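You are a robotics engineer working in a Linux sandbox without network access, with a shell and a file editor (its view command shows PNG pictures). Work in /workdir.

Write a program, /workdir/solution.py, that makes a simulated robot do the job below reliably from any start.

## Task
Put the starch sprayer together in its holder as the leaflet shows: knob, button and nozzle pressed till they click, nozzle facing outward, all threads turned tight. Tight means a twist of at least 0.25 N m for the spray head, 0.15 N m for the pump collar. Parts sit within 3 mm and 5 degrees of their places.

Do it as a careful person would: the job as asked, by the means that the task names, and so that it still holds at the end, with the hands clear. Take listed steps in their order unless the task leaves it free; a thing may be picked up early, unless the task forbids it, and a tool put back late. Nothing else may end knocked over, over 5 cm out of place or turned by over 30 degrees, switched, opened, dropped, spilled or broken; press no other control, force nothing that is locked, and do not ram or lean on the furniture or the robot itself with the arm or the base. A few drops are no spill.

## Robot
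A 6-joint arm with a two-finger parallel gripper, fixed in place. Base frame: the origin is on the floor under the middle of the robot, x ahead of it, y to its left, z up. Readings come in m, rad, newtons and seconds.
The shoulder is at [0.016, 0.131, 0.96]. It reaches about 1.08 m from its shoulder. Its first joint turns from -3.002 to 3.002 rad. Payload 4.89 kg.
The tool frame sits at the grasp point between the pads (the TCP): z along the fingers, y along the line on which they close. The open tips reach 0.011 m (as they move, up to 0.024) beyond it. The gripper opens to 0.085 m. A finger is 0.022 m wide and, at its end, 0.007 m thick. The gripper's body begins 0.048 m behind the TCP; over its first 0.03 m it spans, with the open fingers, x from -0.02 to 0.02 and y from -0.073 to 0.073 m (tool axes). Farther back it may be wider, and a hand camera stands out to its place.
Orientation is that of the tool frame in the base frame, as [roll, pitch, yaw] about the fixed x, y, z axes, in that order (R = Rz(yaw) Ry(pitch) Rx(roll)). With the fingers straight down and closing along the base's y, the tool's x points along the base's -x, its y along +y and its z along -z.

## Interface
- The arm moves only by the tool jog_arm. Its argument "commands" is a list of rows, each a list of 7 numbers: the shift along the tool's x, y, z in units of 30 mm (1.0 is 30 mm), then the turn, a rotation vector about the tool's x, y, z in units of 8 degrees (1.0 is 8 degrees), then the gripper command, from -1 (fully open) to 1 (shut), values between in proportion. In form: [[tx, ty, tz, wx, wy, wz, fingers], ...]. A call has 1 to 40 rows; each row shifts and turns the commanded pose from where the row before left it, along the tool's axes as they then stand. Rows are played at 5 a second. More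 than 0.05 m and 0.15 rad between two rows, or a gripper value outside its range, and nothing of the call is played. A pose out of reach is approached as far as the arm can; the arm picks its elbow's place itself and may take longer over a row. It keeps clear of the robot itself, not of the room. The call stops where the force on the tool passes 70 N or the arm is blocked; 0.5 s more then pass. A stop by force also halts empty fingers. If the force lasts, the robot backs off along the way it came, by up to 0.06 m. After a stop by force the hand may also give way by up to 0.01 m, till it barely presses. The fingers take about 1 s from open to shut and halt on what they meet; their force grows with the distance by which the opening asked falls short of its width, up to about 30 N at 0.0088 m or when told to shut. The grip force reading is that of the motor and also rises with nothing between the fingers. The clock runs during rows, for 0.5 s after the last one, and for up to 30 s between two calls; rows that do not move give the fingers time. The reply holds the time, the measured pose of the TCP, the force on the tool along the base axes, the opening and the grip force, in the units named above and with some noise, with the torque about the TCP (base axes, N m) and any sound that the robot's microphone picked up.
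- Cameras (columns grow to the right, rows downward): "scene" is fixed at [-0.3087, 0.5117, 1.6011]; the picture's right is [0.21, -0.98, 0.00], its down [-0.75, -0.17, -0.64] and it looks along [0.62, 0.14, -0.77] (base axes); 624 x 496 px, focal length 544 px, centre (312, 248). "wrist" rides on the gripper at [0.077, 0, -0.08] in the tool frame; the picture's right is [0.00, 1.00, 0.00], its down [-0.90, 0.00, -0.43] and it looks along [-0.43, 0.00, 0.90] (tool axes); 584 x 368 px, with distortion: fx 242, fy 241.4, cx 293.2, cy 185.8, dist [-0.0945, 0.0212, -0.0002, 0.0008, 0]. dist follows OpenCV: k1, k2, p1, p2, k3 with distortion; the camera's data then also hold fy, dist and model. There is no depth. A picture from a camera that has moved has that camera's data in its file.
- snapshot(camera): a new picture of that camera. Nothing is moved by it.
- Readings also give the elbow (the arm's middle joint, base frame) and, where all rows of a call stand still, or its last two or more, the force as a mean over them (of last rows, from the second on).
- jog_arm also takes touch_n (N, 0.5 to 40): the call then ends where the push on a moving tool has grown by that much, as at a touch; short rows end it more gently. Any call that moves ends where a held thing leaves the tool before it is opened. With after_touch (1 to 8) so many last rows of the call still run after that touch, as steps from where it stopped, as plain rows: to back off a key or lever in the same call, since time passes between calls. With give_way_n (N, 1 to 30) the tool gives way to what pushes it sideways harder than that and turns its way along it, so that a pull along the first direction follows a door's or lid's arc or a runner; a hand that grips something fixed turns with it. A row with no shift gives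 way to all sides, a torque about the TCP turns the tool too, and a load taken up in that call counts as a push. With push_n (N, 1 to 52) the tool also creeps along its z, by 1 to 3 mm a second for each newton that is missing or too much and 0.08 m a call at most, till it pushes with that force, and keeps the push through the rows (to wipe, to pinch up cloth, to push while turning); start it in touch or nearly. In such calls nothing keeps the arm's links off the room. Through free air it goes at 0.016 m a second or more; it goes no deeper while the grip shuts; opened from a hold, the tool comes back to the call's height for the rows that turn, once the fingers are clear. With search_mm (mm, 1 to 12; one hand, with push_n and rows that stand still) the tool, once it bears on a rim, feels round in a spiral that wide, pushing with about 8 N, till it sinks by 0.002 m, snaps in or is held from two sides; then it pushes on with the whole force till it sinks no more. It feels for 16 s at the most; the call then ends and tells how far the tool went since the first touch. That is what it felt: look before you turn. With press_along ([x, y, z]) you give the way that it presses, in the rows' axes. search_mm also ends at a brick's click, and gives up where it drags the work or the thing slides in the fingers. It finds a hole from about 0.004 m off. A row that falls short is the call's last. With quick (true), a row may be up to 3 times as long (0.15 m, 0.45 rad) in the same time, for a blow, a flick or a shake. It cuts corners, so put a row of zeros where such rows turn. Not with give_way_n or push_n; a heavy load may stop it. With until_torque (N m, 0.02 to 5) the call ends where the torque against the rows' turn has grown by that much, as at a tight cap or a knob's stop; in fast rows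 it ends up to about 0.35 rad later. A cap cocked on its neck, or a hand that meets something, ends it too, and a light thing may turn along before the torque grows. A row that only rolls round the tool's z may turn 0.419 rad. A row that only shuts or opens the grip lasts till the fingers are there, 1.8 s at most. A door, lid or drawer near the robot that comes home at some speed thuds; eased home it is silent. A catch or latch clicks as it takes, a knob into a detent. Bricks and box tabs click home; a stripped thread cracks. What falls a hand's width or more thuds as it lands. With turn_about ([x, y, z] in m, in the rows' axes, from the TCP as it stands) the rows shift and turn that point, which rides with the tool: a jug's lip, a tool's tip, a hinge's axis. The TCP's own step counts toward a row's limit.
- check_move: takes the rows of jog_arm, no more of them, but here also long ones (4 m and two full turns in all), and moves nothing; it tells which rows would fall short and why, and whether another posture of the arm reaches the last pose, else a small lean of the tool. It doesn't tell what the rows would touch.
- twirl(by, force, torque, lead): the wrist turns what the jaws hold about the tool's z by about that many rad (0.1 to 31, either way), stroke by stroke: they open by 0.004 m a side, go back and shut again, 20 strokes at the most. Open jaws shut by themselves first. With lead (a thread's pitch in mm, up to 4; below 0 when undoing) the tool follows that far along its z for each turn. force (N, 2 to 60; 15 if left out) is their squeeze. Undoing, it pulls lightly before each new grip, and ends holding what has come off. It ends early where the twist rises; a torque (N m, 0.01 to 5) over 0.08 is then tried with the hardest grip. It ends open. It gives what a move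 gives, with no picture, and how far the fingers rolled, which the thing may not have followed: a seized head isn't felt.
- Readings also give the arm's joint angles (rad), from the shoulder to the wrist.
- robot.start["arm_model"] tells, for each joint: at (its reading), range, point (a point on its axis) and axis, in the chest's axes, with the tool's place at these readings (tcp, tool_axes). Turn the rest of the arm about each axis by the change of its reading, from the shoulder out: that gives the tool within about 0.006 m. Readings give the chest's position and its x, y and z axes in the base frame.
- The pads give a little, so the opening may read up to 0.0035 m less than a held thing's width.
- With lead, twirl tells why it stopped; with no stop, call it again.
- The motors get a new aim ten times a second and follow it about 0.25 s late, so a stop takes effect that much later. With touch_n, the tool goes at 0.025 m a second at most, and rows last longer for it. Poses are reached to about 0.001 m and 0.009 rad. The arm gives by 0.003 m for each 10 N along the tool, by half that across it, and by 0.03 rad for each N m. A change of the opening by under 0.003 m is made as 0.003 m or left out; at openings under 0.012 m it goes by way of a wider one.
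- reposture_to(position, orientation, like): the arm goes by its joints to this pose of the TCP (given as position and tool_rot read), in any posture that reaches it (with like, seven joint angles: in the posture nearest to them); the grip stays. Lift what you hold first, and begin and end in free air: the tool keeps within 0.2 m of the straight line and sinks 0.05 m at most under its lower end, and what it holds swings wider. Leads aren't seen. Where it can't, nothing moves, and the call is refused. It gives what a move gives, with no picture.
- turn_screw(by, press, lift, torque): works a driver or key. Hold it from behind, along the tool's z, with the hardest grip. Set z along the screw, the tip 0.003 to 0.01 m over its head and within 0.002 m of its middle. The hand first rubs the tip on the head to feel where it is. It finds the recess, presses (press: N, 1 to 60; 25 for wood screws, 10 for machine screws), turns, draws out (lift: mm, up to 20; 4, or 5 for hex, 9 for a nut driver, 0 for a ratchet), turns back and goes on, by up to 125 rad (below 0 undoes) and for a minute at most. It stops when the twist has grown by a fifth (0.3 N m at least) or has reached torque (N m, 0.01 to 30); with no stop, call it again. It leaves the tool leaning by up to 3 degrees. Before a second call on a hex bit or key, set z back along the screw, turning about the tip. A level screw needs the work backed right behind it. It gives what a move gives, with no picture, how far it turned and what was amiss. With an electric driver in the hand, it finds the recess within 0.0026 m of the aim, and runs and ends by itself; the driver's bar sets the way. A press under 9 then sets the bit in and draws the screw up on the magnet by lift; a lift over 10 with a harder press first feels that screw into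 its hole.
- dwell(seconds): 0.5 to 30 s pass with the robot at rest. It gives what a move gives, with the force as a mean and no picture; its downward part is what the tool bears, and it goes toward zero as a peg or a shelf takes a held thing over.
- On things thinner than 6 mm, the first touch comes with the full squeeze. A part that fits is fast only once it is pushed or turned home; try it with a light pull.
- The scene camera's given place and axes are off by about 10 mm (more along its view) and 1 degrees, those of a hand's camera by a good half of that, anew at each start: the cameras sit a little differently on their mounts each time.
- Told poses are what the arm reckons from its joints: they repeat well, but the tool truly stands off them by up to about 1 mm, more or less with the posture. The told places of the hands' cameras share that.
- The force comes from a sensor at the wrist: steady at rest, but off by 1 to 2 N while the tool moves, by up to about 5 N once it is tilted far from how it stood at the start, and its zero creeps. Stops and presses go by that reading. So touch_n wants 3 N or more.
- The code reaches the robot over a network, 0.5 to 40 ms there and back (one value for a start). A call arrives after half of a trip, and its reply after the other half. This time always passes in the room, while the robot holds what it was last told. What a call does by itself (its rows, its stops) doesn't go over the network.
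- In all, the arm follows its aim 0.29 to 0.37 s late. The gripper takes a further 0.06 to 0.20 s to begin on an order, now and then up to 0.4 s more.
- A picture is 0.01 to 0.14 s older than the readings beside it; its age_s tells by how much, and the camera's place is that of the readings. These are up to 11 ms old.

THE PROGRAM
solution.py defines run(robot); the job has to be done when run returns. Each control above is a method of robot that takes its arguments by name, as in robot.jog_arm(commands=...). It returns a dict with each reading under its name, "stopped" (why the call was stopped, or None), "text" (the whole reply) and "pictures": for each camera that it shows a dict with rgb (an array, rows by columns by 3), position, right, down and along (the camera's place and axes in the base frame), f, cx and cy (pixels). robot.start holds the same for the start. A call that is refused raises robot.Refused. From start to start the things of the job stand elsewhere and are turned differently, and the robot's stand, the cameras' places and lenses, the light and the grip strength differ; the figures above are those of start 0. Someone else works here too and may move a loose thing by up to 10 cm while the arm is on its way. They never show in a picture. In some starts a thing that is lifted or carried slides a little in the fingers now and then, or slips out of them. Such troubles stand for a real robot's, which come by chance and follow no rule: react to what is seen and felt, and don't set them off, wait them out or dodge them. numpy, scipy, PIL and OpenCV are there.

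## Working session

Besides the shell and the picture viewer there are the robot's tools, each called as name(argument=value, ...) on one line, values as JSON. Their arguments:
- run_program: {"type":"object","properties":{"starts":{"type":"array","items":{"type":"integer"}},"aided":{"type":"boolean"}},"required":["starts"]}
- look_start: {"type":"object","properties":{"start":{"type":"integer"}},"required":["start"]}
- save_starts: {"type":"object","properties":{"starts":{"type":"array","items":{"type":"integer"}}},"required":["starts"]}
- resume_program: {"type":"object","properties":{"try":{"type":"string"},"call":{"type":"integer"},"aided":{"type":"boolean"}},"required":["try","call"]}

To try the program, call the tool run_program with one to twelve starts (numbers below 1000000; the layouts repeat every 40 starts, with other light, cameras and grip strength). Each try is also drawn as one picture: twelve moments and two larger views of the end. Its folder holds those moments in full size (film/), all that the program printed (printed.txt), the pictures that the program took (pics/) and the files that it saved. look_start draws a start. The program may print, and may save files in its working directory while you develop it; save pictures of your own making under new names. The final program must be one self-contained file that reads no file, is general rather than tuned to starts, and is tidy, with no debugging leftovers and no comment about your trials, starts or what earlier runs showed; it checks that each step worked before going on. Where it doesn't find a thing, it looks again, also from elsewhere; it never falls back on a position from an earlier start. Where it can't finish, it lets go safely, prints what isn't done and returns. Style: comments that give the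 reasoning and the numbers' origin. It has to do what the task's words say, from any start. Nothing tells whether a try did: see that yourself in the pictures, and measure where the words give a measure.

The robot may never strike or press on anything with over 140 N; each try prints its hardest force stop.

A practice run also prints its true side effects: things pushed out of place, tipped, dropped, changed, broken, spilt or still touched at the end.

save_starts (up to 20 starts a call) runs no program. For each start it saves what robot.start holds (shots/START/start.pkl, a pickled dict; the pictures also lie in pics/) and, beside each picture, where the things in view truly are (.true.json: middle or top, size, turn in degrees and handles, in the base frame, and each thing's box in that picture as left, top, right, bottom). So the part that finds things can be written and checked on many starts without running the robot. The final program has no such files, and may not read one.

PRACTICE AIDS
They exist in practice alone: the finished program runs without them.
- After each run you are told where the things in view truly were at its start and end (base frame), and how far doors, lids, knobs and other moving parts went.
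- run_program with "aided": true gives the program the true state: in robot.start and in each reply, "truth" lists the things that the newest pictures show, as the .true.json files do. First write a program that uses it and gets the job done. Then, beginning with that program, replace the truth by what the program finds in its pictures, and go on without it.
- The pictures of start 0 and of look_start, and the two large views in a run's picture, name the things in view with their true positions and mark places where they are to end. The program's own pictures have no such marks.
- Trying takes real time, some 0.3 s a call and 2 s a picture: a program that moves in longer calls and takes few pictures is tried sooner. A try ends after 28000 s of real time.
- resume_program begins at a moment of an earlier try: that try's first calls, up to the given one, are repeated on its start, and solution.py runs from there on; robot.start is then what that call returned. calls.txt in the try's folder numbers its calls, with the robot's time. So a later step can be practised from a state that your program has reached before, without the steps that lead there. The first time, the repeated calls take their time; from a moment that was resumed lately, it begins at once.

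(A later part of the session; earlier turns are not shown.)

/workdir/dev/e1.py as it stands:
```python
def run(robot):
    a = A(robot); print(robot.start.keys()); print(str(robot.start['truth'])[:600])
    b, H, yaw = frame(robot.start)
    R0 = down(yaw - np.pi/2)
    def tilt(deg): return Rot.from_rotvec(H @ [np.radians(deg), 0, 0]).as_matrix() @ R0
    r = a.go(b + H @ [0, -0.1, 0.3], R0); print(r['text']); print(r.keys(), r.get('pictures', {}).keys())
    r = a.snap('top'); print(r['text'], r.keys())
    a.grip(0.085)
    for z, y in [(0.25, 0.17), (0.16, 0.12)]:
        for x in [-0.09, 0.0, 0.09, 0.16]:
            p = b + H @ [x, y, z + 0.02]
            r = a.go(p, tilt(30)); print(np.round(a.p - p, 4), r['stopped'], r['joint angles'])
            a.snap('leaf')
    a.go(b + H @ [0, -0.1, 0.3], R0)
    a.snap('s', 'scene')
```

run_program(starts=[6], aided=true)

```text
start 6: the program ran to its end; ended at 160 s after 133 calls; force stops 0; side effects: none; picture: runs/005_start6/film.png
truly, at the start (base frame, m): dip tube middle [0.391, 0.3, 0.791], turned -102.0 degrees; sealing ring middle [0.66, 0.161, 0.756], turned -44.0 degrees; pump barrel middle [0.435, 0.467, 0.785], turned -7.0 degrees; pump plunger middle [0.619, 0.484, 0.8], turned -45.0 degrees; spray head middle [0.801, 0.298, 0.765], turned 104.0 degrees; pump collar middle [0.583, 0.094, 0.749], turned 0.0 degrees; pump knob middle [0.739, 0.199, 0.75], turned 31.0 degrees; thumb button middle [0.556, 0.231, 0.749], turned -64.0 degrees; spray nozzle middle [0.778, 0.159, 0.75], turned -166.0 degrees; starch bottle middle [0.64, 0.293, 0.803], turned -45.0 degrees
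truly, at the end (base frame, m): dip tube middle [0.391, 0.3, 0.791], turned -102.0 degrees; sealing ring middle [0.66, 0.161, 0.756], turned -44.0 degrees; pump barrel middle [0.435, 0.467, 0.785], turned -7.0 degrees; pump plunger middle [0.619, 0.484, 0.8], turned -45.0 degrees; spray head middle [0.801, 0.298, 0.765], turned 104.0 degrees; pump collar middle [0.583, 0.094, 0.749], turned 0.0 degrees; pump knob middle [0.739, 0.199, 0.75], turned 31.0 degrees; thumb button middle [0.556, 0.231, 0.749], turned -64.0 degrees; spray nozzle middle [0.778, 0.159, 0.75], turned -166.0 degrees; starch bottle middle [0.64, 0.294, 0.803], turned -45.0 degrees; leaflet middle [0.84, 0.524, 0.873], turned -46.0 degrees; blue plug middle [0.492, 0.534, 0.746], turned -45.0 degrees; brown plug middle [0.445, 0.581, 0.746], turned -45.0 degrees; brown lead middle [0.37, 0.554, 0.743]; brown plug middle [0.397, 0.629, 0.746], turned -45.0 degrees; yellow plug middle [0.357, 0.669, 0.746], turned -45.0 degrees
] [0.427 0.459 0.875] [0.641, 0.326, 0.0, 2.154, 2.909, 1.513, -0.131]
sealing ring [ 0.0009 -0.0003 -0.0004] [0.693 0.194 0.783] [0.129, 0.724, 0.0, 1.517, 2.096, 1.67, -0.642]
sealing ring [-0.0003 -0.0002 -0.0003] [0.671 0.172 0.812] [-0.065, 0.532, 0.0, 2.014, 2.845, 1.248, -0.799]
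sealing ring [-0.0003  0.0005  0.0002] [0.693 0.128 0.783] [-0.054, 0.667, 0.0, 1.628, 2.166, 1.45, 0.723]
sealing ring [ 0.0001 -0.0007 -0.0001] [0.671 0.15  0.812] [0.157, 0.578, 0.0, 1.911, 2.759, 1.92, 0.897]
spray head [ 0.0004 -0.      0.0004] [0.831 0.328 0.822] [0.267, 1.122, 0.0, 0.623, 1.592, 1.656, -0.51]
spray head [-0.0006 -0.0002 -0.0003] [0.798 0.295 0.843] [0.131, 0.747, 0.0, 1.496, 2.594, 1.311, -0.616]
spray head [-0.0001  0.0004 -0.0002] [0.771 0.328 0.822] [0.307, 0.84, 0.0, 1.241, 2.159, 1.723, -2.054]
STOP stopped in row 5: the arm was blocked (forearm on something outside); the commanded pose is now the measured one
STOP stopped in row 3: the arm was blocked; the commanded pose is now the measured one
spray head [-0.0069  0.0084  0.0782] [0.804 0.295 0.843] [0.126, 0.942, 0.0, 0.733, 1.41, 1.257, -2.281]
pump collar [ 0.0001 -0.0006 -0.    ] [0.616 0.127 0.777] [0.037, 0.567, 0.0, 1.836, 2.272, 1.688, -0.738]
pump collar [-0.0007 -0.0006 -0.0004] [0.594 0.105 0.806] [-0.223, 0.407, 0.0, 2.265, 2.918, 1.206, -0.962]
pump knob [-0.0001  0.0002  0.0004] [0.772 0.232 0.777] [0.168, 0.908, 0.0, 1.175, 1.936, 1.672, -0.611]
pump knob [ 0.001  -0.0004 -0.0003] [0.75  0.21  0.806] [0.005, 0.682, 0.0, 1.747, 2.754, 1.267, -0.731]
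thumb button [0.0021 0.0003 0.0081] [0.589 0.264 0.777] [0.267, 0.586, 0.0, 1.775, 2.243, 1.651, -0.496]
thumb button [-0.0007  0.0002 -0.0006] [0.567 0.242 0.806] [0.08, 0.442, 0.0, 2.248, 3.028, 1.292, -0.658]
spray nozzle [-0.0001 -0.0002  0.0003] [0.811 0.192 0.777] [0.11, 0.963, 0.0, 1.068, 1.897, 1.679, -0.67]
spray nozzle [-0.0005  0.0002 -0.0002] [0.789 0.17  0.806] [-0.054, 0.726, 0.0, 1.648, 2.676, 1.25, -0.792]
STOP stopped in row 9: the arm was blocked; the commanded pose is now the measured one
STOP stopped in row 2: the arm was blocked (forearm on something outside); the commanded pose is now the measured one
spray nozzle [-0.0175  0.0269  0.1885] [0.811 0.126 0.777] [-0.01, 0.595, 0.0, 1.271, 1.944, 1.459, 0.19]
spray nozzle [-0.0005  0.0002 -0.0003] [0.789 0.148 0.806] [0.129, 0.771, 0.0, 1.55, 2.597, 1.913, 0.871]
pump plunger [ 0.0002 -0.0002  0.0001] [0.616 0.481 0.898] [0.485, 0.55, 0.0, 1.702, 2.674, 1.44, -0.272]
```

```bash
cd /workdir && head -16 runs/005_start6/printed.txt; cat > dev/sheet.py <<'E'
import pickle, sys, cv2, numpy as np
def sheet(ims, cols, out, scale=1.0):
    h=max(i.shape[0] for i in ims); w=max(i.shape[1] for i in ims)
    ims=[cv2.copyMakeBorder(i,0,h-i.shape[0],0,w-i.shape[1],0) for i in ims]
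    while len(ims)%cols: ims.append(ims[0]*0)
    m=np.vstack([np.hstack(ims[i:i+cols]) for i in range(0,len(ims),cols)])
    if scale!=1: m=cv2.resize(m,None,fx=scale,fy=scale,interpolation=cv2.INTER_CUBIC if scale>1 else cv2.INTER_AREA)
    cv2.imwrite(out,m)
if __name__=='__main__':
    L=pickle.load(open(sys.argv[1],'rb'))
    idx=eval(sys.argv[2]); ims=[]
    for i in idx:
        n,r=L[i]; im=list(r['pictures'].values())[0]['rgb'][:,:,::-1].copy()
        cv2.putText(im,f'{i} {n}',(5,18),0,0.6,(0,255,255),1); ims.append(im)
    sheet(ims,int(sys.argv[3]),'tmp/a.png',float(sys.argv[4]) if len(sys.argv)>4 else 1)
E
python3 dev/sheet.py runs/005_start6/log.pkl "[0,4,8,9,10,11,12,13,14,15,17,18]" 3
```

```text
cal [ 0.0004 -0.0004  0.0004] [0.66  0.313 1.025] [0.281, 0.435, 0.0, 1.339, 1.775, 1.571, -0.504]
cal [ 0.0008  0.0001 -0.0001] [0.604 0.257 1.003] [0.129, 0.148, 0.0, 1.89, 2.316, 1.361, -0.625]
cal [-0.0002 -0.0005  0.0005] [0.681 0.307 1.025] [0.264, 0.473, 0.0, 1.281, 1.758, 1.571, -1.573]
cal [ 0.0001 -0.      0.0001] [0.697 0.323 1.025] [0.279, 0.527, 0.0, 1.199, 1.726, 1.569, -2.595]
cal [ 0.0024 -0.0076 -0.0004] [0.691 0.344 1.025] [0.305, 0.539, 0.0, 1.18, 1.716, 1.585, -3.061]
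cal [ 0.0382  0.0044 -0.0002] [0.654 0.334 1.025] [0.309, 0.539, 0.0, 1.178, 1.716, 1.585, -3.058]
cal [ 0.1127 -0.0147  0.0216] [0.578 0.355 1.003] [0.314, 0.539, 0.0, 1.178, 1.71, 1.592, -3.061]
cal [-0.0009  0.0002  0.0003] [0.718 0.371 1.018] [0.379, 0.93, 0.0, 0.476, 1.089, 1.705, -0.384]
neck [-0.0008  0.      0.0004] [0.675 0.328 0.874] [0.337, 0.728, 0.0, 1.227, 1.721, 1.684, -0.431]
neck [0.0003 0.0002 0.0008] [0.647 0.3   0.903] [0.176, 0.396, 0.0, 1.916, 2.677, 1.326, -0.572]
dip tube [-0.0003  0.0001 -0.0001] [0.417 0.326 0.896] [0.483, 0.209, 0.0, 1.97, 2.012, 1.618, -0.297]
dip tube [-0.0002 -0.0002 -0.    ] [0.378 0.287 0.893] [0.295, -0.084, 0.0, 2.567, 2.88, 1.37, -0.45]
pump barrel [0.0014 0.0001 0.0005] [0.462 0.494 0.876] [0.681, 0.555, 0.0, 1.517, 1.899, 1.585, -0.108]
pump barrel [ 0.0005 -0.0005  0.    ] [0.427 0.459 0.875] [0.641, 0.326, 0.0, 2.154, 2.909, 1.513, -0.131]
sealing ring [ 0.0009 -0.0003 -0.0004] [0.693 0.194 0.783] [0.129, 0.724, 0.0, 1.517, 2.096, 1.67, -0.642]
sealing ring [-0.0003 -0.0002 -0.0003] [0.671 0.172 0.812] [-0.065, 0.532, 0.0, 2.014, 2.845, 1.248, -0.799]
```

View /workdir/tmp/a.png

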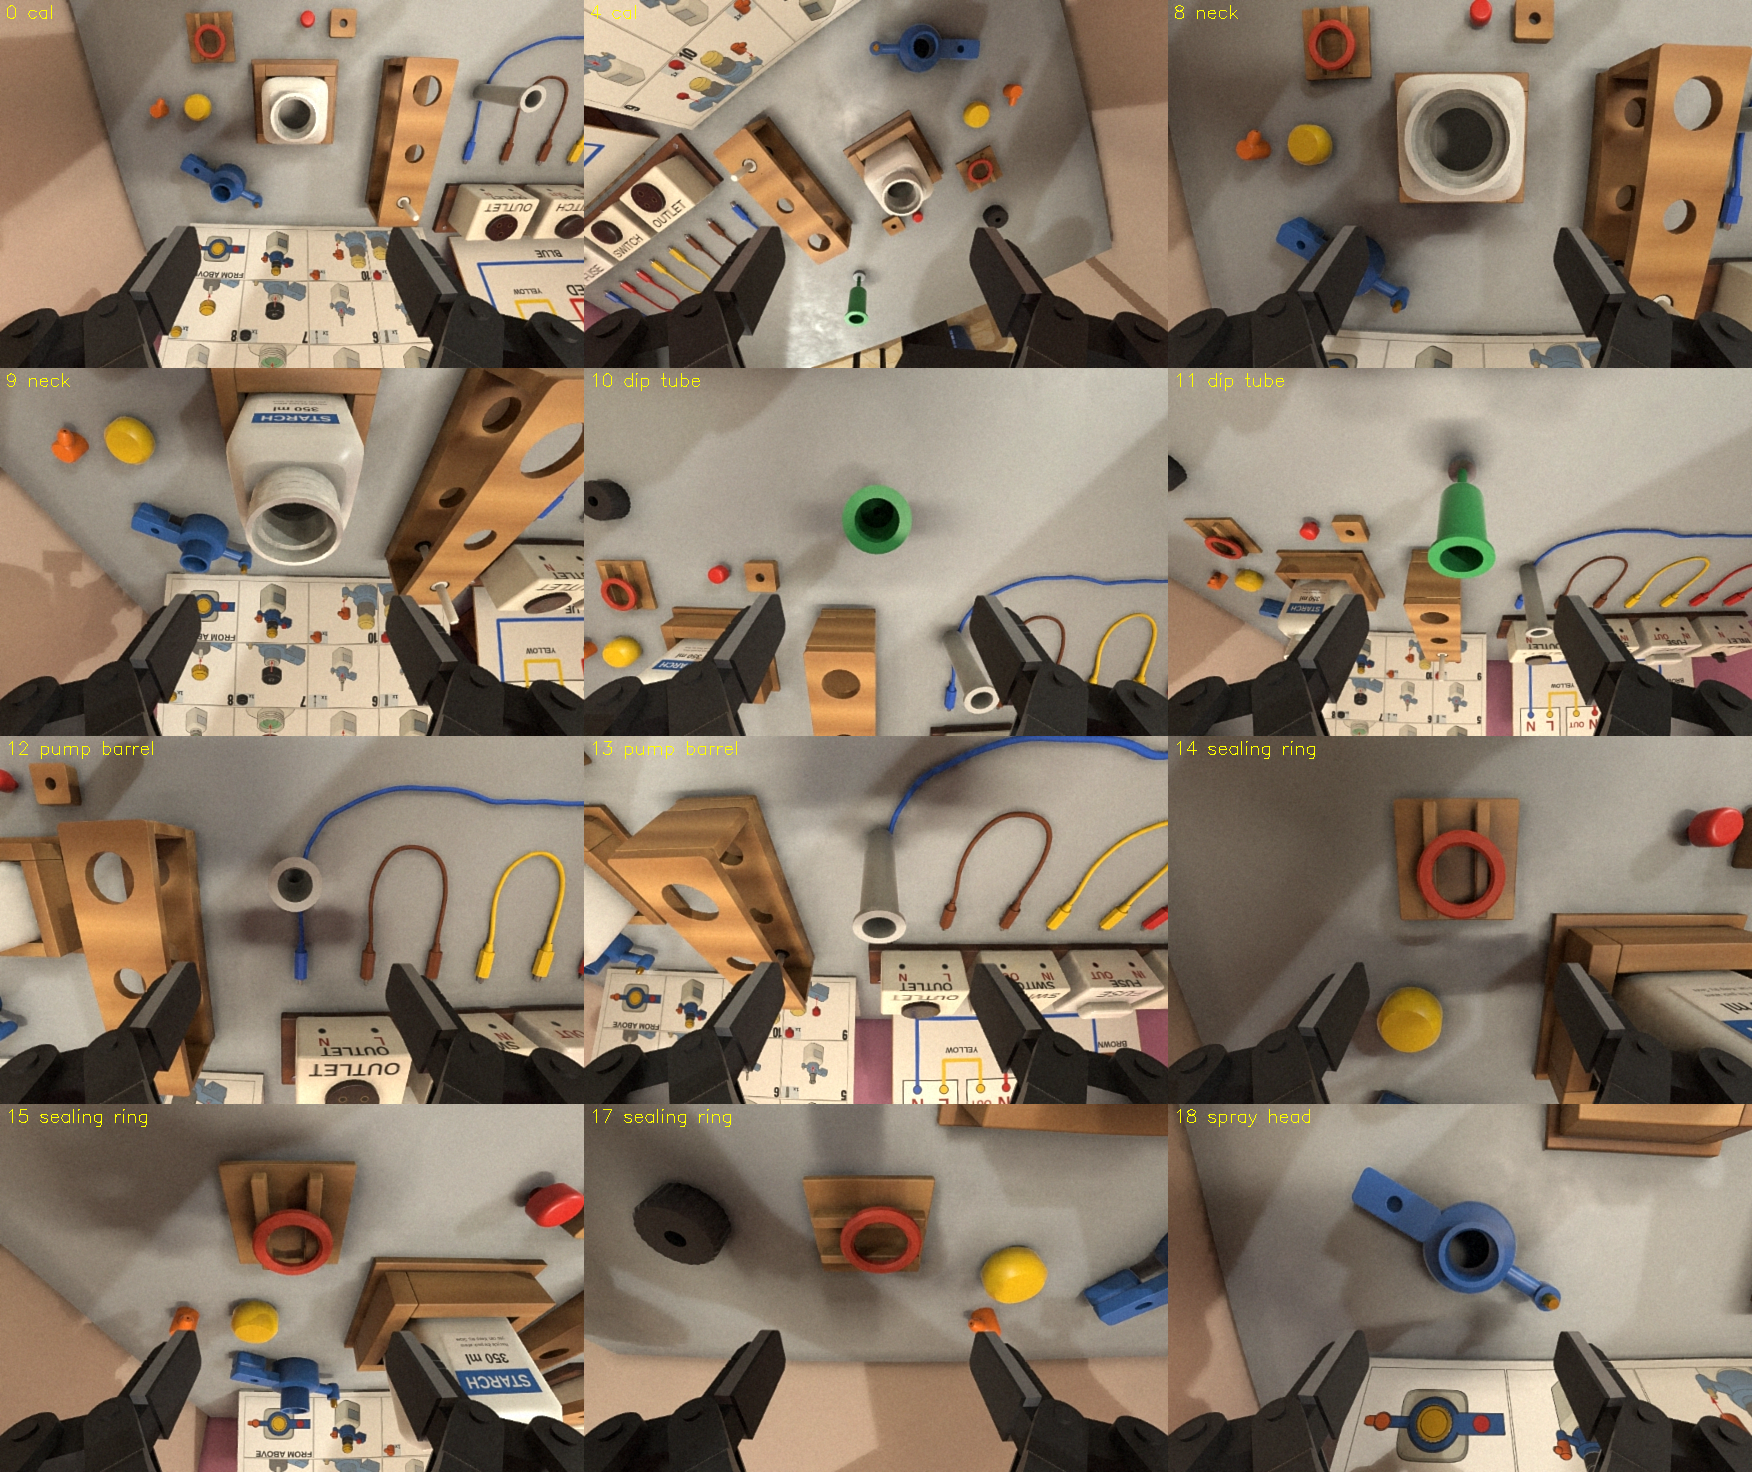

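```bash
cd /workdir && cat > dev/crop.py <<'E'
import pickle, sys, cv2, numpy as np
sys.path.insert(0,'dev')
from sheet import sheet
L=pickle.load(open(sys.argv[1],'rb'))
ims=[]
for it in eval(sys.argv[2]):
    i,cx,cy,h=it if isinstance(it,tuple) else (it,292,145,90)
    n,r=L[i]; im=list(r['pictures'].values())[0]['rgb'][:,:,::-1]
    im=cv2.getRectSubPix(np.ascontiguousarray(im),(2*h,2*h),(cx,cy)); im=cv2.resize(im,(450,450),interpolation=cv2.INTER_CUBIC)
    cv2.putText(im,f'{i} {n}',(5,18),0,0.6,(0,255,255),1); ims.append(im)
sheet(ims,int(sys.argv[3]),'tmp/a.png')
E
python3 dev/crop.py runs/005_start6/log.pkl "[(18,292,145,115),(19,292,145,115),(20,292,145,115),(22,292,145,60),(23,292,145,60),(24,292,145,60),(25,292,145,60),(26,292,145,60),(27,292,145,50),(28,292,145,50),(29,292,145,50),(31,292,145,50),(32,292,145,90),(8,292,145,75),(9,292,145,75),(11,292,145,75)]" 4
```

```text
(no output)
```

View /workdir/tmp/a.png

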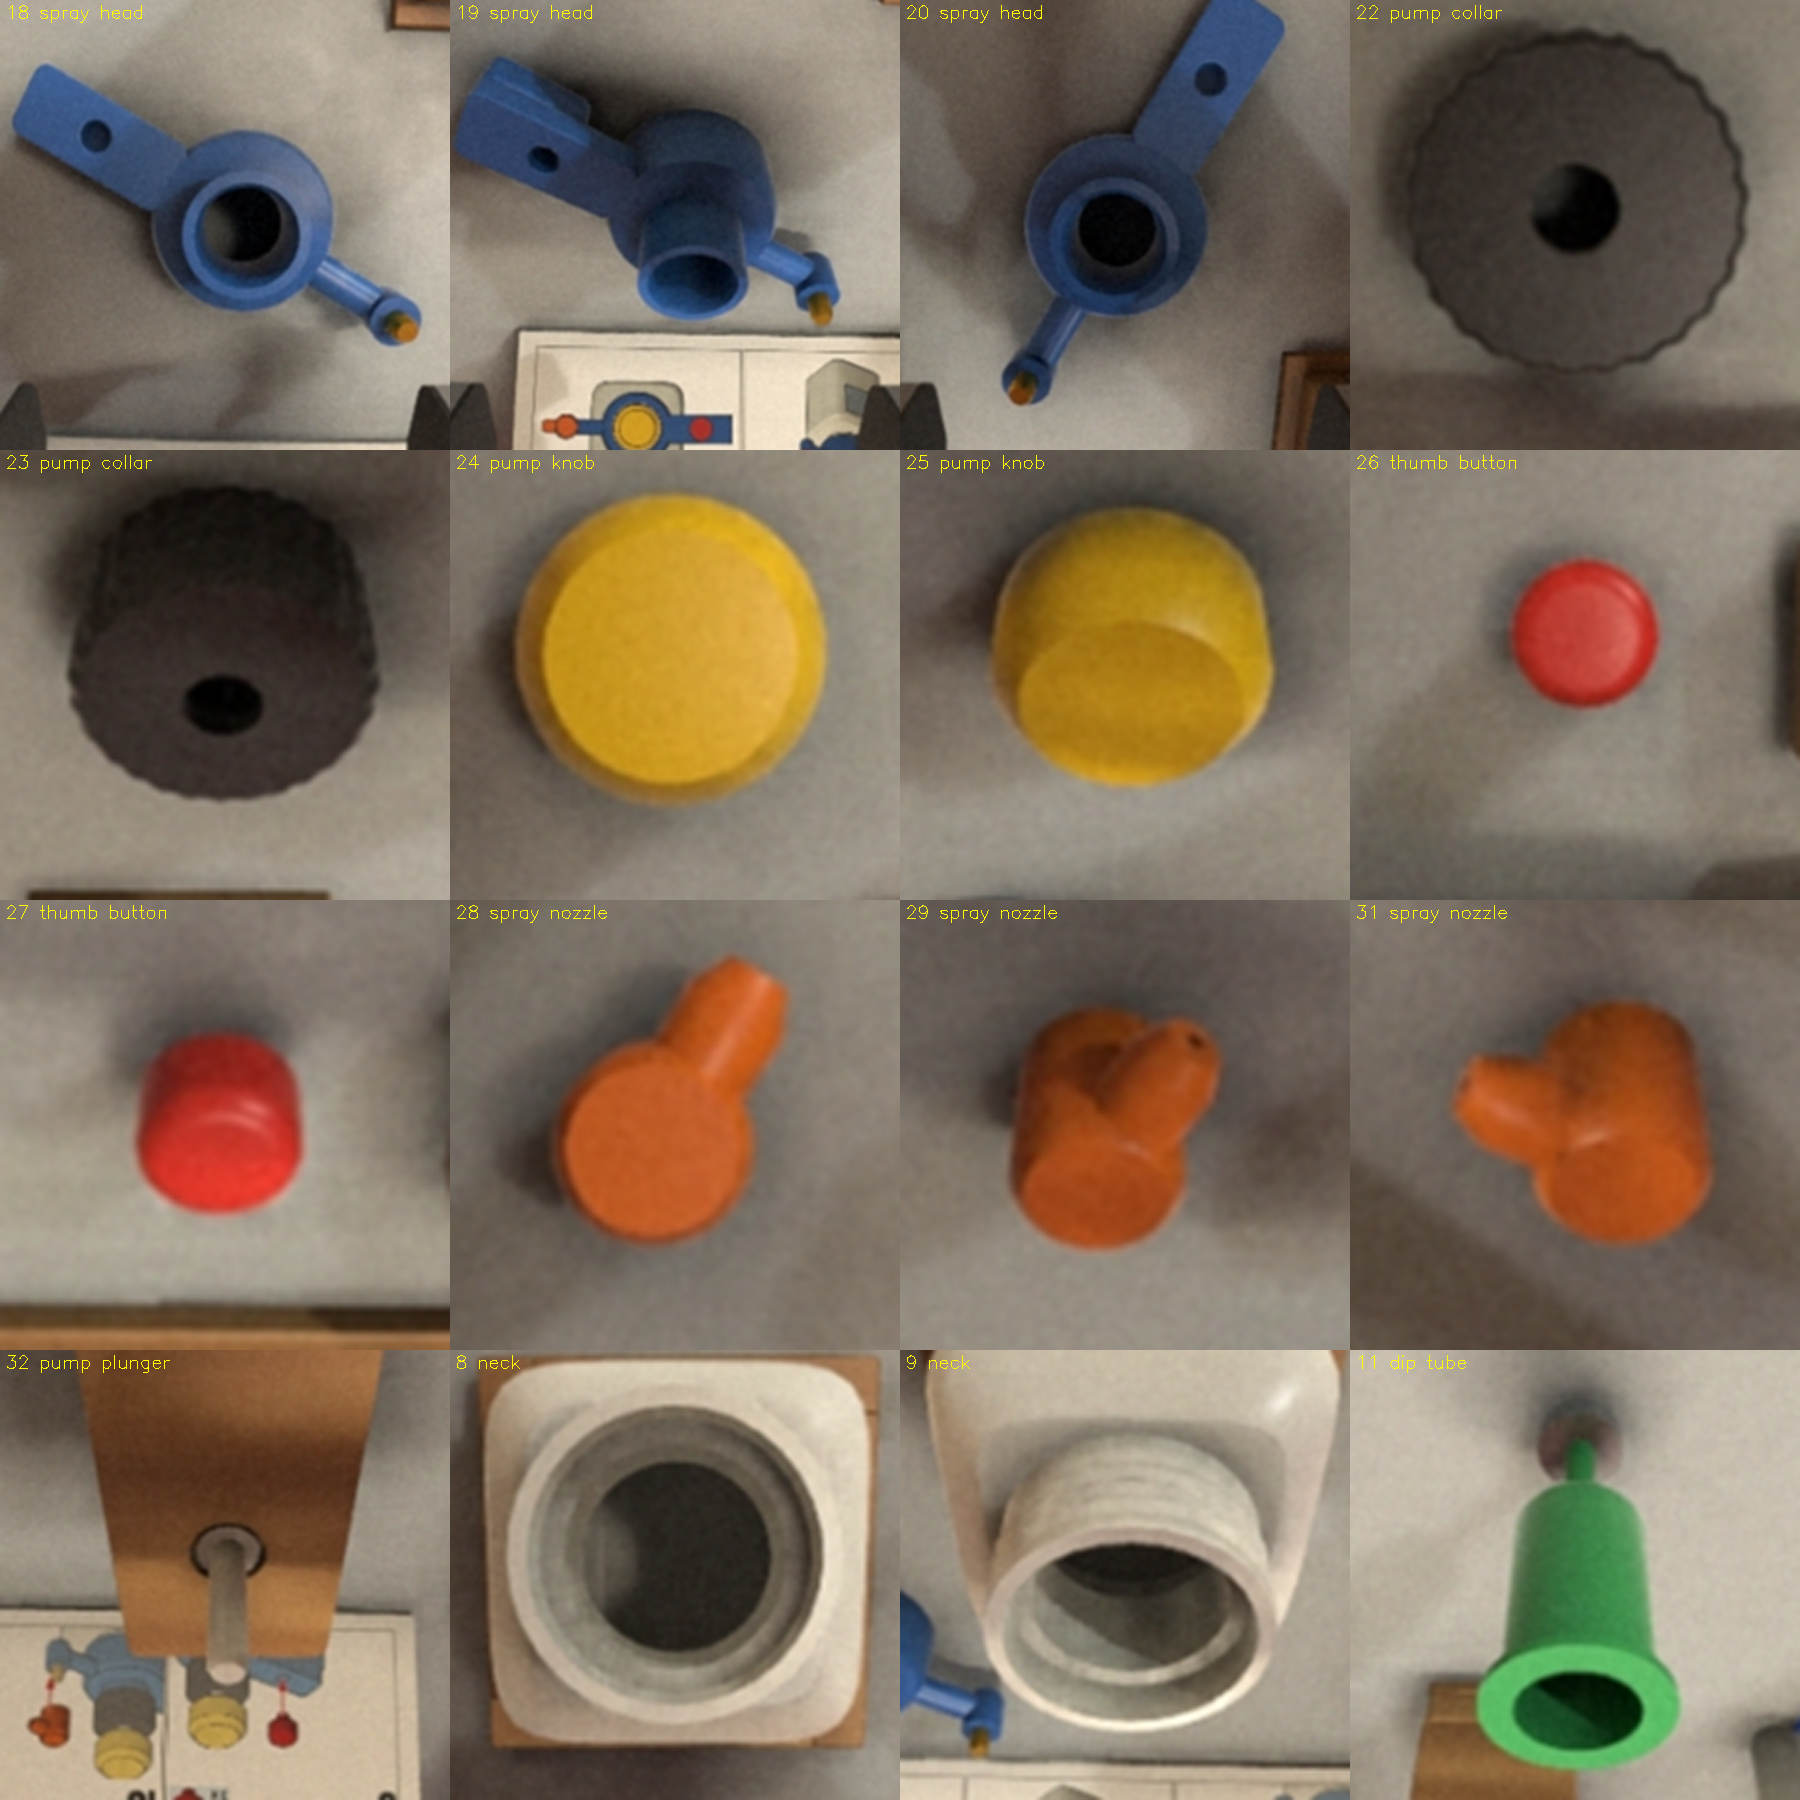

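```bash
cd /workdir && cat > dev/ba0.py <<'E'
import pickle, sys, cv2, numpy as np, time
from scipy.spatial.transform import Rotation as Rot
from scipy.optimize import least_squares
def KD(p): return np.array([[p['f'],0,p['cx']],[0,p.get('fy',p['f']),p['cy']],[0,0,1.]]), np.array(p.get('dist',np.zeros(5)),float)
def pose(p):
    R=np.stack([p['right'],p['down'],p['along']],1); U,_,V=np.linalg.svd(R); return U@V,np.array(p['position'])
def und(p,uv):
    K,D=KD(p); return cv2.undistortPointsIter(np.float64(uv).reshape(-1,1,2),K,D,None,None,(3,30,1e-9)).reshape(-1,2)
def calibrate(P, verbose=True, intr=False):
    sift=cv2.SIFT_create(contrastThreshold=0.02, enable_precise_upscale=True)
    F=[]
    for p in P:
        g=cv2.cvtColor(p['rgb'],cv2.COLOR_RGB2GRAY)
        k,d=sift.detectAndCompute(g,None); uv=np.array([x.pt for x in k]); F.append((uv,d,np.array([x.size for x in k])))
    bf=cv2.BFMatcher(); pairs=[]
    for i in range(len(P)):
        for j in range(i+1,len(P)):
            m=[a for a,b in bf.knnMatch(F[i][1],F[j][1],k=2) if a.distance<0.75*b.distance and F[i][2][a.queryIdx]<8]
            if not m: continue
            a=F[i][0][[x.queryIdx for x in m]]; b=F[j][0][[x.trainIdx for x in m]]
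            ok=np.linalg.norm(a-b,axis=1)>4
            if ok.any() and np.linalg.norm(P[i]['position']-P[j]['position'])>0.03: pairs.append([i,j,a[ok],b[ok]])
    T=[pose(p) for p in P]
    def res(x,pairs):
        dR=Rot.from_rotvec(x[:3]).as_matrix(); out=[]
        for i,j,a,b in pairs:
            Q=dict(P[0])
            if len(x)>6: Q['f']*=1+x[6]; Q['fy']*=1+x[6]; Q['cx']+=x[7]*100; Q['cy']+=x[8]*100; Q['dist']=Q['dist']+[x[9],0,0,0,0]
            ra=np.c_[und(Q,a),np.ones(len(a))]@(T[i][0]@dR).T; rb=np.c_[und(Q,b),np.ones(len(a))]@(T[j][0]@dR).T
            t=T[j][1]+T[j][0]@x[3:6]-T[i][1]-T[i][0]@x[3:6]
            na=np.cross(t,rb)@(T[i][0]@dR); nb=np.cross(t,ra)@(T[j][0]@dR)
            out.append(242*(np.cross(t,ra)*rb).sum(1)/np.sqrt((na[:,:2]**2).sum(1)+(nb[:,:2]**2).sum(1)))
        return out
    x=np.zeros(10 if intr else 6)
    for th,fs in [(15,2),(3,0.5),(1.2,0.3)]:
        r=res(x,pairs); pp=[[i,j,a[abs(e)<th],b[abs(e)<th]] for (i,j,a,b),e in zip(pairs,r) if (abs(e)<th).sum()>3]
        s=least_squares(lambda x:np.concatenate(res(x,pp)),x,loss='cauchy',f_scale=fs,x_scale=0.01); x=s.x
    if verbose:
        cov=np.linalg.inv(s.jac.T@s.jac)*np.mean(s.fun**2)
        print('n',len(s.fun),'med',np.median(abs(s.fun)).round(3),'x',(x*1000).round(2),'sd',(np.sqrt(np.diag(cov))*1000).round(2))
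    return x
if __name__=='__main__':
    L=pickle.load(open(sys.argv[1],'rb'))
    P=[r['pictures']['wrist'] for n,r in L]
    x=calibrate(P[:8]); calibrate(P[:8],intr=True); x=calibrate(P[:20]); calibrate(P[:20],intr=True); calibrate(P[:4]); calibrate(P[3:8])
    print(list(x))
E
time python3 dev/ba0.py runs/005_start6/log.pkl
```

```text
n 1253 med 0.183 x [-4.33 -1.9  -4.71  0.42  4.32 11.62] sd [0.49 0.61 1.21 0.15 0.7  4.17]
n 1263 med 0.18 x [-5.64 -3.16 -4.11 -0.05  3.71 11.72  6.89 -6.27  1.86  1.82] sd [1.83 0.7  1.24 0.17 0.94 4.8  3.37 1.44 5.15 2.43]
n 2556 med 0.19 x [-3.67 -2.4  -4.19  0.59  5.1   8.47] sd [0.3  0.23 0.26 0.08 0.15 0.16]
n 2575 med 0.177 x [-5.61 -4.32 -3.96 -0.    5.34  8.09  0.56 -9.05  6.34  0.17] sd [0.77 0.37 0.25 0.07 0.16 0.27 0.76 1.06 2.2  0.43]
n 381 med 0.155 x [-5.08  0.77 -6.7  -0.44  5.55  2.08] sd [ 0.73  1.29  2.47  0.28  6.43 40.83]
n 468 med 0.193 x [ -3.36  -0.87 -10.92   0.47   5.11  10.17] sd [1.01 1.71 5.2  0.34 1.21 6.22]
[np.float64(-0.0036727877692097665), np.float64(-0.0024003780640203093), np.float64(-0.004193662112134265), np.float64(0.0005937095414504958), np.float64(0.005101893439642085), np.float64(0.008471590257537964)]
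real	0m12.671s
user	0m21.600s
sys	0m0.363s
```

```bash
cd /workdir && cat > dev/meas.py <<'E'
import pickle, sys, cv2, numpy as np
sys.path.insert(0,'dev')
from scipy.spatial.transform import Rotation as Rot
from scipy.optimize import least_squares
from scipy.ndimage import map_coordinates
import ba0
from sheet import sheet
class V:
    def __init__(s,p,x):
        s.rgb=p['rgb']; R,t=ba0.pose(p); s.R=R@Rot.from_rotvec(x[:3]).as_matrix(); s.t=t+R@x[3:6]; s.K,s.D=ba0.KD(p); s.p=p
        s.f=cv2.GaussianBlur(s.rgb.astype(np.float32),(0,0),0.6)
    def proj(s,X):
        c=(np.asarray(X,float)-s.t)@s.R; x=c[...,0]/c[...,2]; y=c[...,1]/c[...,2]; r2=x*x+y*y; k1,k2,p1,p2,_=s.D
        g=1+k1*r2+k2*r2*r2
        return np.stack([s.K[0,0]*(x*g+2*p1*x*y+p2*(r2+2*x*x))+s.K[0,2], s.K[1,1]*(y*g+p1*(r2+2*y*y)+2*p2*x*y)+s.K[1,2]],-1)
    def ray(s,uv):
        return np.c_[ba0.und(s.p,uv),np.ones(len(uv))]@s.R.T
    def hit(s,uv,z):
        d=s.ray(np.atleast_2d(uv)); return s.t+d*((z-s.t[2])/d[:,2])[:,None]
def load(path, x=None, n=None):
    L=pickle.load(open(path,'rb')); P=[]
    for nm,r in L:
        p=dict(list(r['pictures'].values())[0]); p['cx']-=0.5; p['cy']-=0.5; P.append(p)
    if x is None: x=ba0.calibrate([p for p in P if 'dist' in p][:n]); print(list(map(float,x)))
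    return [V(p,np.array(x)) for p in P]
def plane(v,o,ex,ey,half,px=450,label=''):
    g=np.linspace(-half,half,px); X=np.array(o)+g[None,:,None]*np.array(ex)-g[:,None,None]*np.array(ey)
    uv=v.proj(X).astype(np.float32); im=cv2.remap(np.ascontiguousarray(v.rgb[:,:,::-1]),uv[...,0],uv[...,1],cv2.INTER_CUBIC)
    ov=im.copy(); st=0.005 if half<0.035 else 0.01
    for k in range(-int(half/st),int(half/st)+1):
        q=int(round((k*st+half)/2/half*(px-1))); c=(0,255,255) if k==0 else (255,255,255)
        cv2.line(ov,(q,0),(q,px),c,1); cv2.line(ov,(0,q),(px,q),c,1)
    im=cv2.addWeighted(im,0.75,ov,0.25,0); cv2.putText(im,label+f' g{st*1000:.0f}',(5,15),0,0.5,(0,255,255),1)
    return im
def draw(v,curves,centre,half,px=450,label=''):
    c=v.proj(centre); s=px/(2*half)
    M=np.array([[s,0,px/2-s*c[0]],[0,s,px/2-s*c[1]]]); im=cv2.warpAffine(np.ascontiguousarray(v.rgb[:,:,::-1]),M,(px,px),flags=cv2.INTER_CUBIC)
    for X in curves:
        for q in v.proj(X)*s+M[:,2]: cv2.circle(im,(int(q[0]*16),int(q[1]*16)),12,(0,255,255),-1,cv2.LINE_AA,4)
    cv2.putText(im,label,(5,15),0,0.5,(0,255,255),1)
    return im
def circ(c,r,z,n=36):
    a=np.linspace(0,2*np.pi,n,endpoint=False); return np.c_[c[0]+r*np.cos(a),c[1]+r*np.sin(a),np.full(n,z)]
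def fitc(views,c,r,z,fix=(),w0=3):
    x=np.array([c[0],c[1],r,z],float); free=[i for i in range(4) if i not in fix]
    for w in [w0,w0,2,1.5,1.5]:
        obs=[]
        for v in views:
            uv=v.proj(circ(x,x[2],x[3],90)); t=np.roll(uv,-1,0)-np.roll(uv,1,0); n=np.c_[t[:,1],-t[:,0]]; n/=np.linalg.norm(n,axis=1)[:,None]
            s=np.arange(-w,w+.01,0.1); S=uv[:,None]+s[None,:,None]*n[:,None]
            smp=lambda S:np.stack([map_coordinates(v.f[...,k],[S[...,1],S[...,0]],order=3) for k in range(3)],-1)
            g=np.linalg.norm(smp(S+0.5*n[:,None])-smp(S-0.5*n[:,None]),axis=-1); k=g.argmax(1); ok=(k>0)&(k<len(s)-1)&(g.max(1)>6)
            obs.append((uv+s[k][:,None]*n,n,ok))
        def f(y):
            xx=x.copy(); xx[free]=y
            return np.concatenate([((v.proj(circ(xx,xx[2],xx[3],90))-q)*n).sum(1)[ok] for v,(q,n,ok) in zip(views,obs)])
        s=least_squares(f,x[free],loss='cauchy',f_scale=0.3,x_scale=0.001); x[free]=s.x
    print('fit xy %.4f %.4f  D %.2f  h %.2f  n %d med %.2f'%(x[0],x[1],2000*x[2],1000*(x[3]-0.74),len(s.fun),np.median(abs(s.fun))))
    return x
E
cat > tmp/m1.py <<'E'
import sys; sys.path.insert(0,'dev')
from meas import *
W=load('runs/005_start6/log.pkl',n=20)
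ims=[]
def show(idx,c,cs,half,zc):
    for i in idx: ims.append(draw(W[i],[circ(c,d/2000,0.74+h/1000) for d,h in cs],[c[0],c[1],0.74+zc/1000],half,label=str(i)))
print('neck'); x=fitc([W[8],W[9],W[0],W[1]],[0.64,0.2935],0.024,0.861); fitc([W[8],W[9],W[0],W[1]],x,0.0208,0.861); fitc([W[8],W[9]],x,0.0175,0.852)
show([8,9],x,[(48,121),(41.6,121),(35,112)],75,115)
print('tube'); x=fitc([W[10],W[11]],[0.391,0.3],0.02,0.8425); fitc([W[10],W[11]],x,0.013,0.8425)
show([11],x,[(40,102.5),(40,100),(26,102.5),(32,45),(18,0),(18,8)],75,70)
print('barrel'); x=fitc([W[12],W[13]],[0.435,0.467],0.015,0.831); fitc([W[12],W[13]],x,0.009,0.831)
show([13],x,[(30,91),(17,91),(22,0)],75,60)
print('ring'); x=fitc([W[14],W[15],W[16],W[17]],[0.66,0.161],0.02,0.759); fitc([W[14],W[15],W[16],W[17]],x,0.015,0.759)
show([15],x,[(40,19),(30,19),(40,13)],60,15)
print('head'); c=W[18].hit([[295,146]],0.79)[0]; c=[0.7995,0.3045]; x=fitc([W[18],W[19],W[20]],c,0.017,0.79,w0=5); fitc([W[18],W[19],W[20]],x,0.013,0.79)
show([19],x,[(34,50),(26,50),(56,0),(56,26),(34,32)],100,25)
print('collar'); x=fitc([W[22],W[23]],[0.583,0.094],0.005,0.759); fitc([W[22],W[23]],x,0.02,0.759)
show([23],x,[(40,19),(10,19),(40,0)],55,10)
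print('knob'); x=fitc([W[24],W[25]],[0.739,0.199],0.014,0.761); fitc([W[24]],x,0.018,0.755,fix=(3,))
show([25],x,[(28,21),(36,15),(36,5),(28,0)],55,10)
print('button'); x=fitc([W[26]],[0.556,0.231],0.009,0.757,fix=(3,))
show([27],x,[(14,19),(18,17),(18,8),(8,0)],35,10)
print('nozzle'); x=fitc([W[28],W[29],W[31]],[0.782,0.16],0.008,0.761,w0=5)
show([29,31],x,[(16,21),(18,20),(18,0)],35,10)
show([32],[0.619,0.484],[(8,114),(16,76),(18,76)],70,90)
sheet(ims,4,'tmp/a.png')
E
python3 tmp/m1.py
```

```text
n 2567 med 0.19 x [-2.54 -3.29 -3.82  0.17  4.96  8.15] sd [0.29 0.19 0.25 0.06 0.14 0.16]
[-0.0025418287706689946, -0.0032913318206543238, -0.0038227555132810996, 0.00017472959292681638, 0.0049607417351490045, 0.008150430348763891]
neck
fit xy 0.6411 0.2941  D 48.11  h 118.99  n 282 med 0.20
fit xy 0.6411 0.2941  D 41.32  h 121.81  n 358 med 0.20
fit xy 0.6411 0.2941  D 33.75  h 112.81  n 150 med 0.20
tube
fit xy 0.3917 0.3008  D 39.85  h 103.73  n 176 med 0.20
fit xy 0.3918 0.3009  D 25.60  h 103.78  n 180 med 0.19
barrel
fit xy 0.4355 0.4678  D 29.63  h 91.99  n 176 med 0.10
fit xy 0.4355 0.4678  D 18.88  h 91.89  n 180 med 0.10
ring
fit xy 0.6612 0.1615  D 39.89  h 18.43  n 321 med 0.29
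fit xy 0.6603 0.1614  D 27.78  h 19.13  n 306 med 0.51
head
fit xy 0.7998 0.3039  D 31.99  h 50.94  n 252 med 0.21
fit xy 0.7999 0.3039  D 26.09  h 50.96  n 250 med 0.21
collar
fit xy 0.5840 0.0939  D 10.05  h 19.77  n 176 med 0.10
fit xy 0.5841 0.0942  D 38.76  h 18.55  n 145 med 0.38
knob
fit xy 0.7402 0.1989  D 27.98  h 21.57  n 173 med 0.19
fit xy 0.7403 0.1990  D 36.48  h 15.00  n 89 med 0.10
button
fit xy 0.5571 0.2318  D 17.63  h 17.00  n 90 med 0.10
nozzle
fit xy 0.7832 0.1603  D 15.86  h 22.10  n 212 med 0.35
```

View /workdir/tmp/a.png

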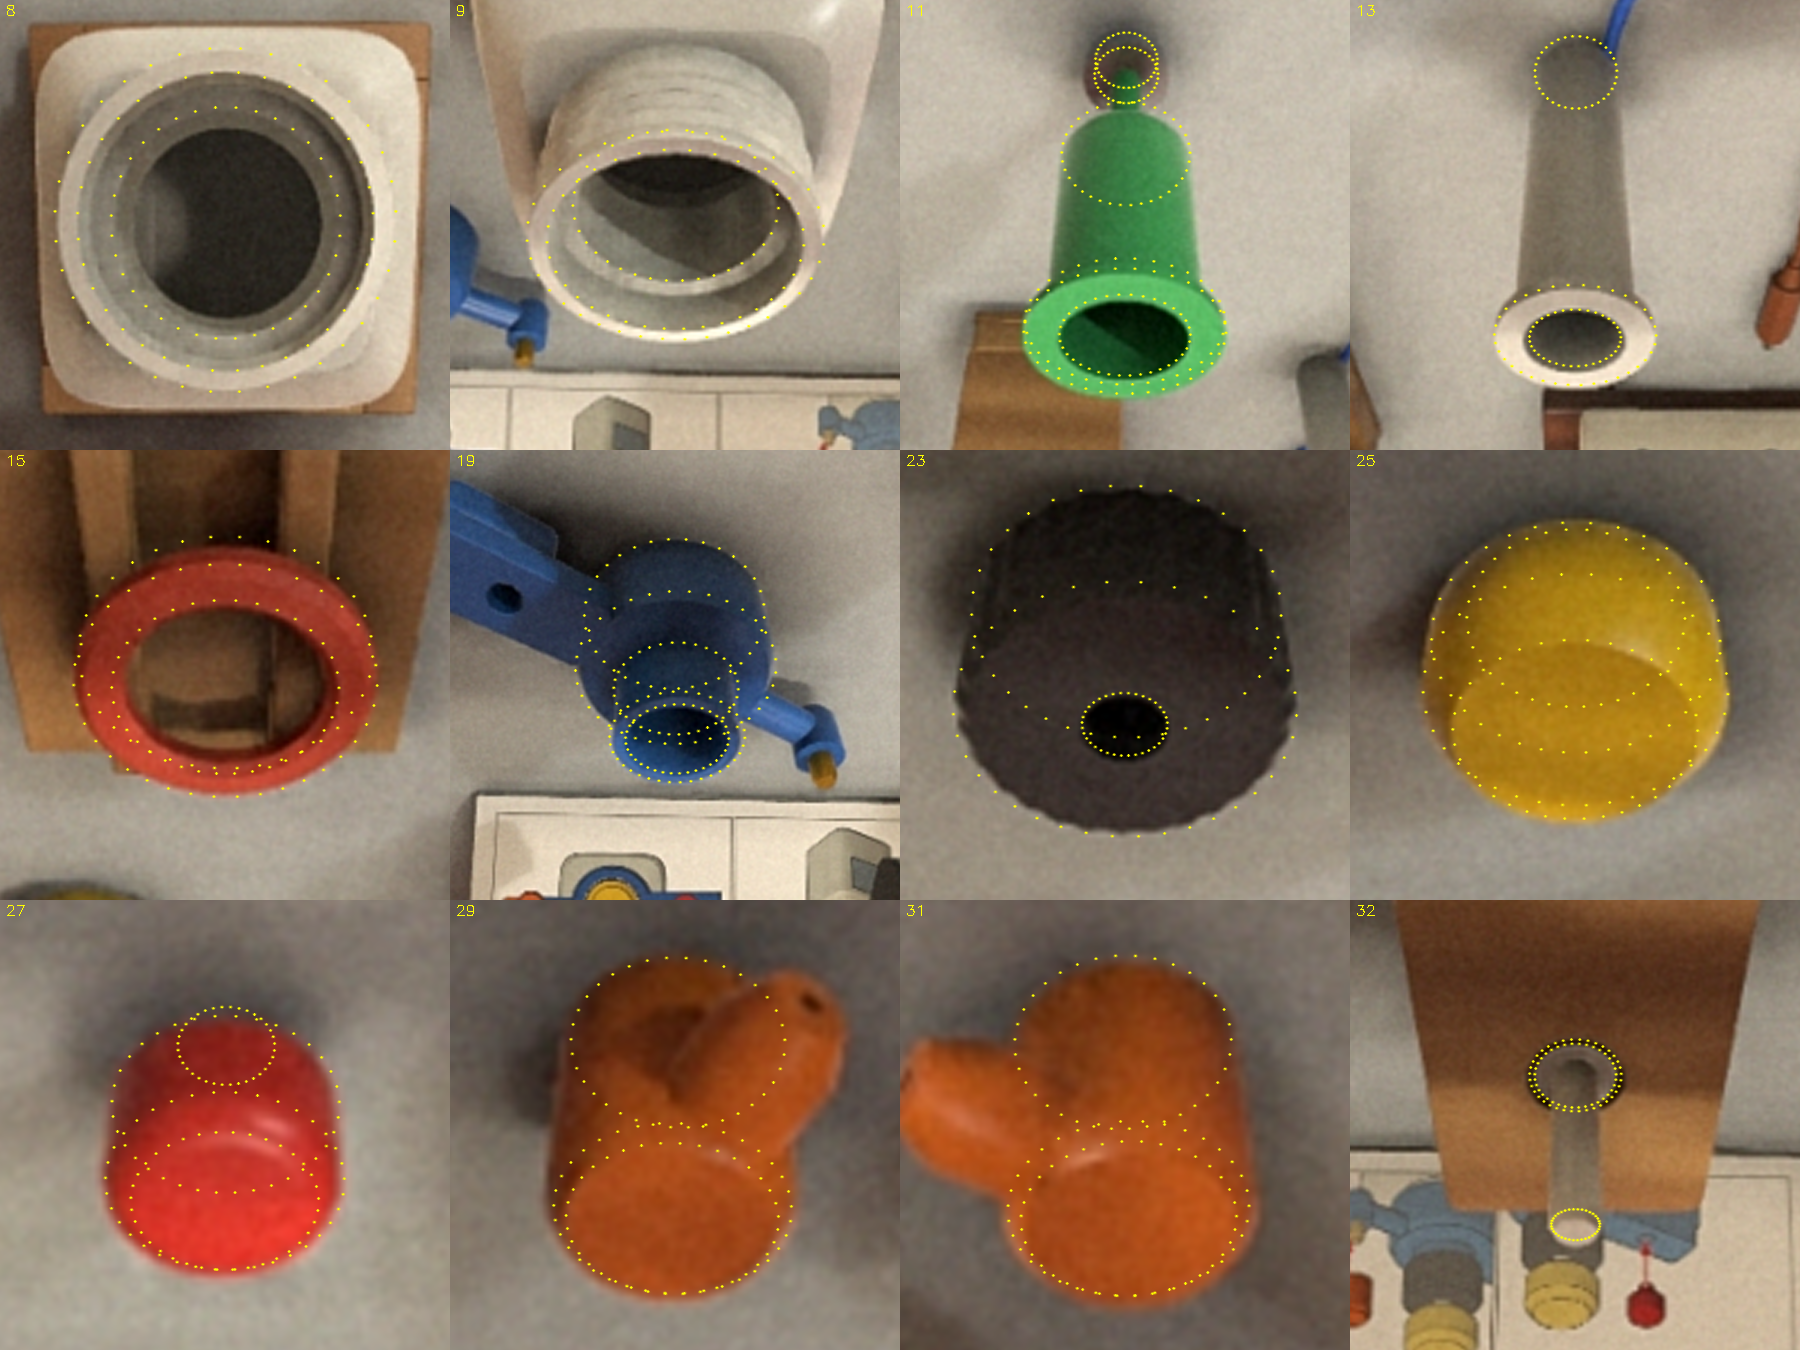

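```bash
cd /workdir && cat > tmp/m2.py <<'E'
import sys; sys.path.insert(0,'dev')
from meas import *
X=[-0.0025418287706689946, -0.0032913318206543238, -0.0038227555132810996, 0.00017472959292681638, 0.0049607417351490045, 0.008150430348763891]
W=load('runs/005_start6/log.pkl',X)
H=Rot.from_euler('z',-np.pi/4).as_matrix(); b=np.array([0.6411,0.2941,0.7409])
ims=[]
c=np.array([0.7998,0.3039,0.7409]); a=np.radians(104); ex=np.array([np.cos(a),np.sin(a),0]); ey=np.array([-ex[1],ex[0],0])
for nm,dx,r,h in [('hole',-50,4.2,27),('peg',58,3,40),('pegbase',58,7.5,30)]:
    x=fitc([W[18],W[19],W[20]],c+ex*dx/1000,r/1000,0.7409+h/1000,w0=3); print(nm,(x[:2]-c[:2])@ex[:2]*1000,(x[:2]-c[:2])@ey[:2]*1000)
ims.append(plane(W[18],c+[0,0,0.027],ex,ey,0.085,600,'head z27'))
ims.append(plane(W[19],c+[0,0,0.027],ex,[0,0,1],0.085,600,'head side'))
ims.append(plane(W[15],c+[0,0,0.027],ex,[0,0,1],0.085,600,'head side'))
ims.append(plane(W[0],b+H@[-0.15,0.03,0.076],H[:,0],H[:,1],0.14,600,'rack z76 (-150,30)'))
ims.append(plane(W[4],b+H@[-0.15,0.03,0.076],H[:,0],H[:,1],0.14,600,'rack z76'))
ims.append(plane(W[0],b+H@[0.04,-0.04,0.004],H[:,0],H[:,1],0.14,600,'holder z4 (40,-40)'))
sheet(ims,3,'tmp/a.png')
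E
python3 tmp/m2.py
```

```text
fit xy 0.8116 0.2553  D 8.83  h 26.50  n 270 med 0.30
hole -49.96856171292271 0.32975055826626276
fit xy 0.7866 0.3572  D 6.07  h 40.86  n 239 med 0.20
peg 54.938050382898865 -0.09518094338719242
fit xy 0.7872 0.3550  D 15.30  h 35.53  n 217 med 0.20
pegbase 52.61354805026876 -0.09096185507911868
```

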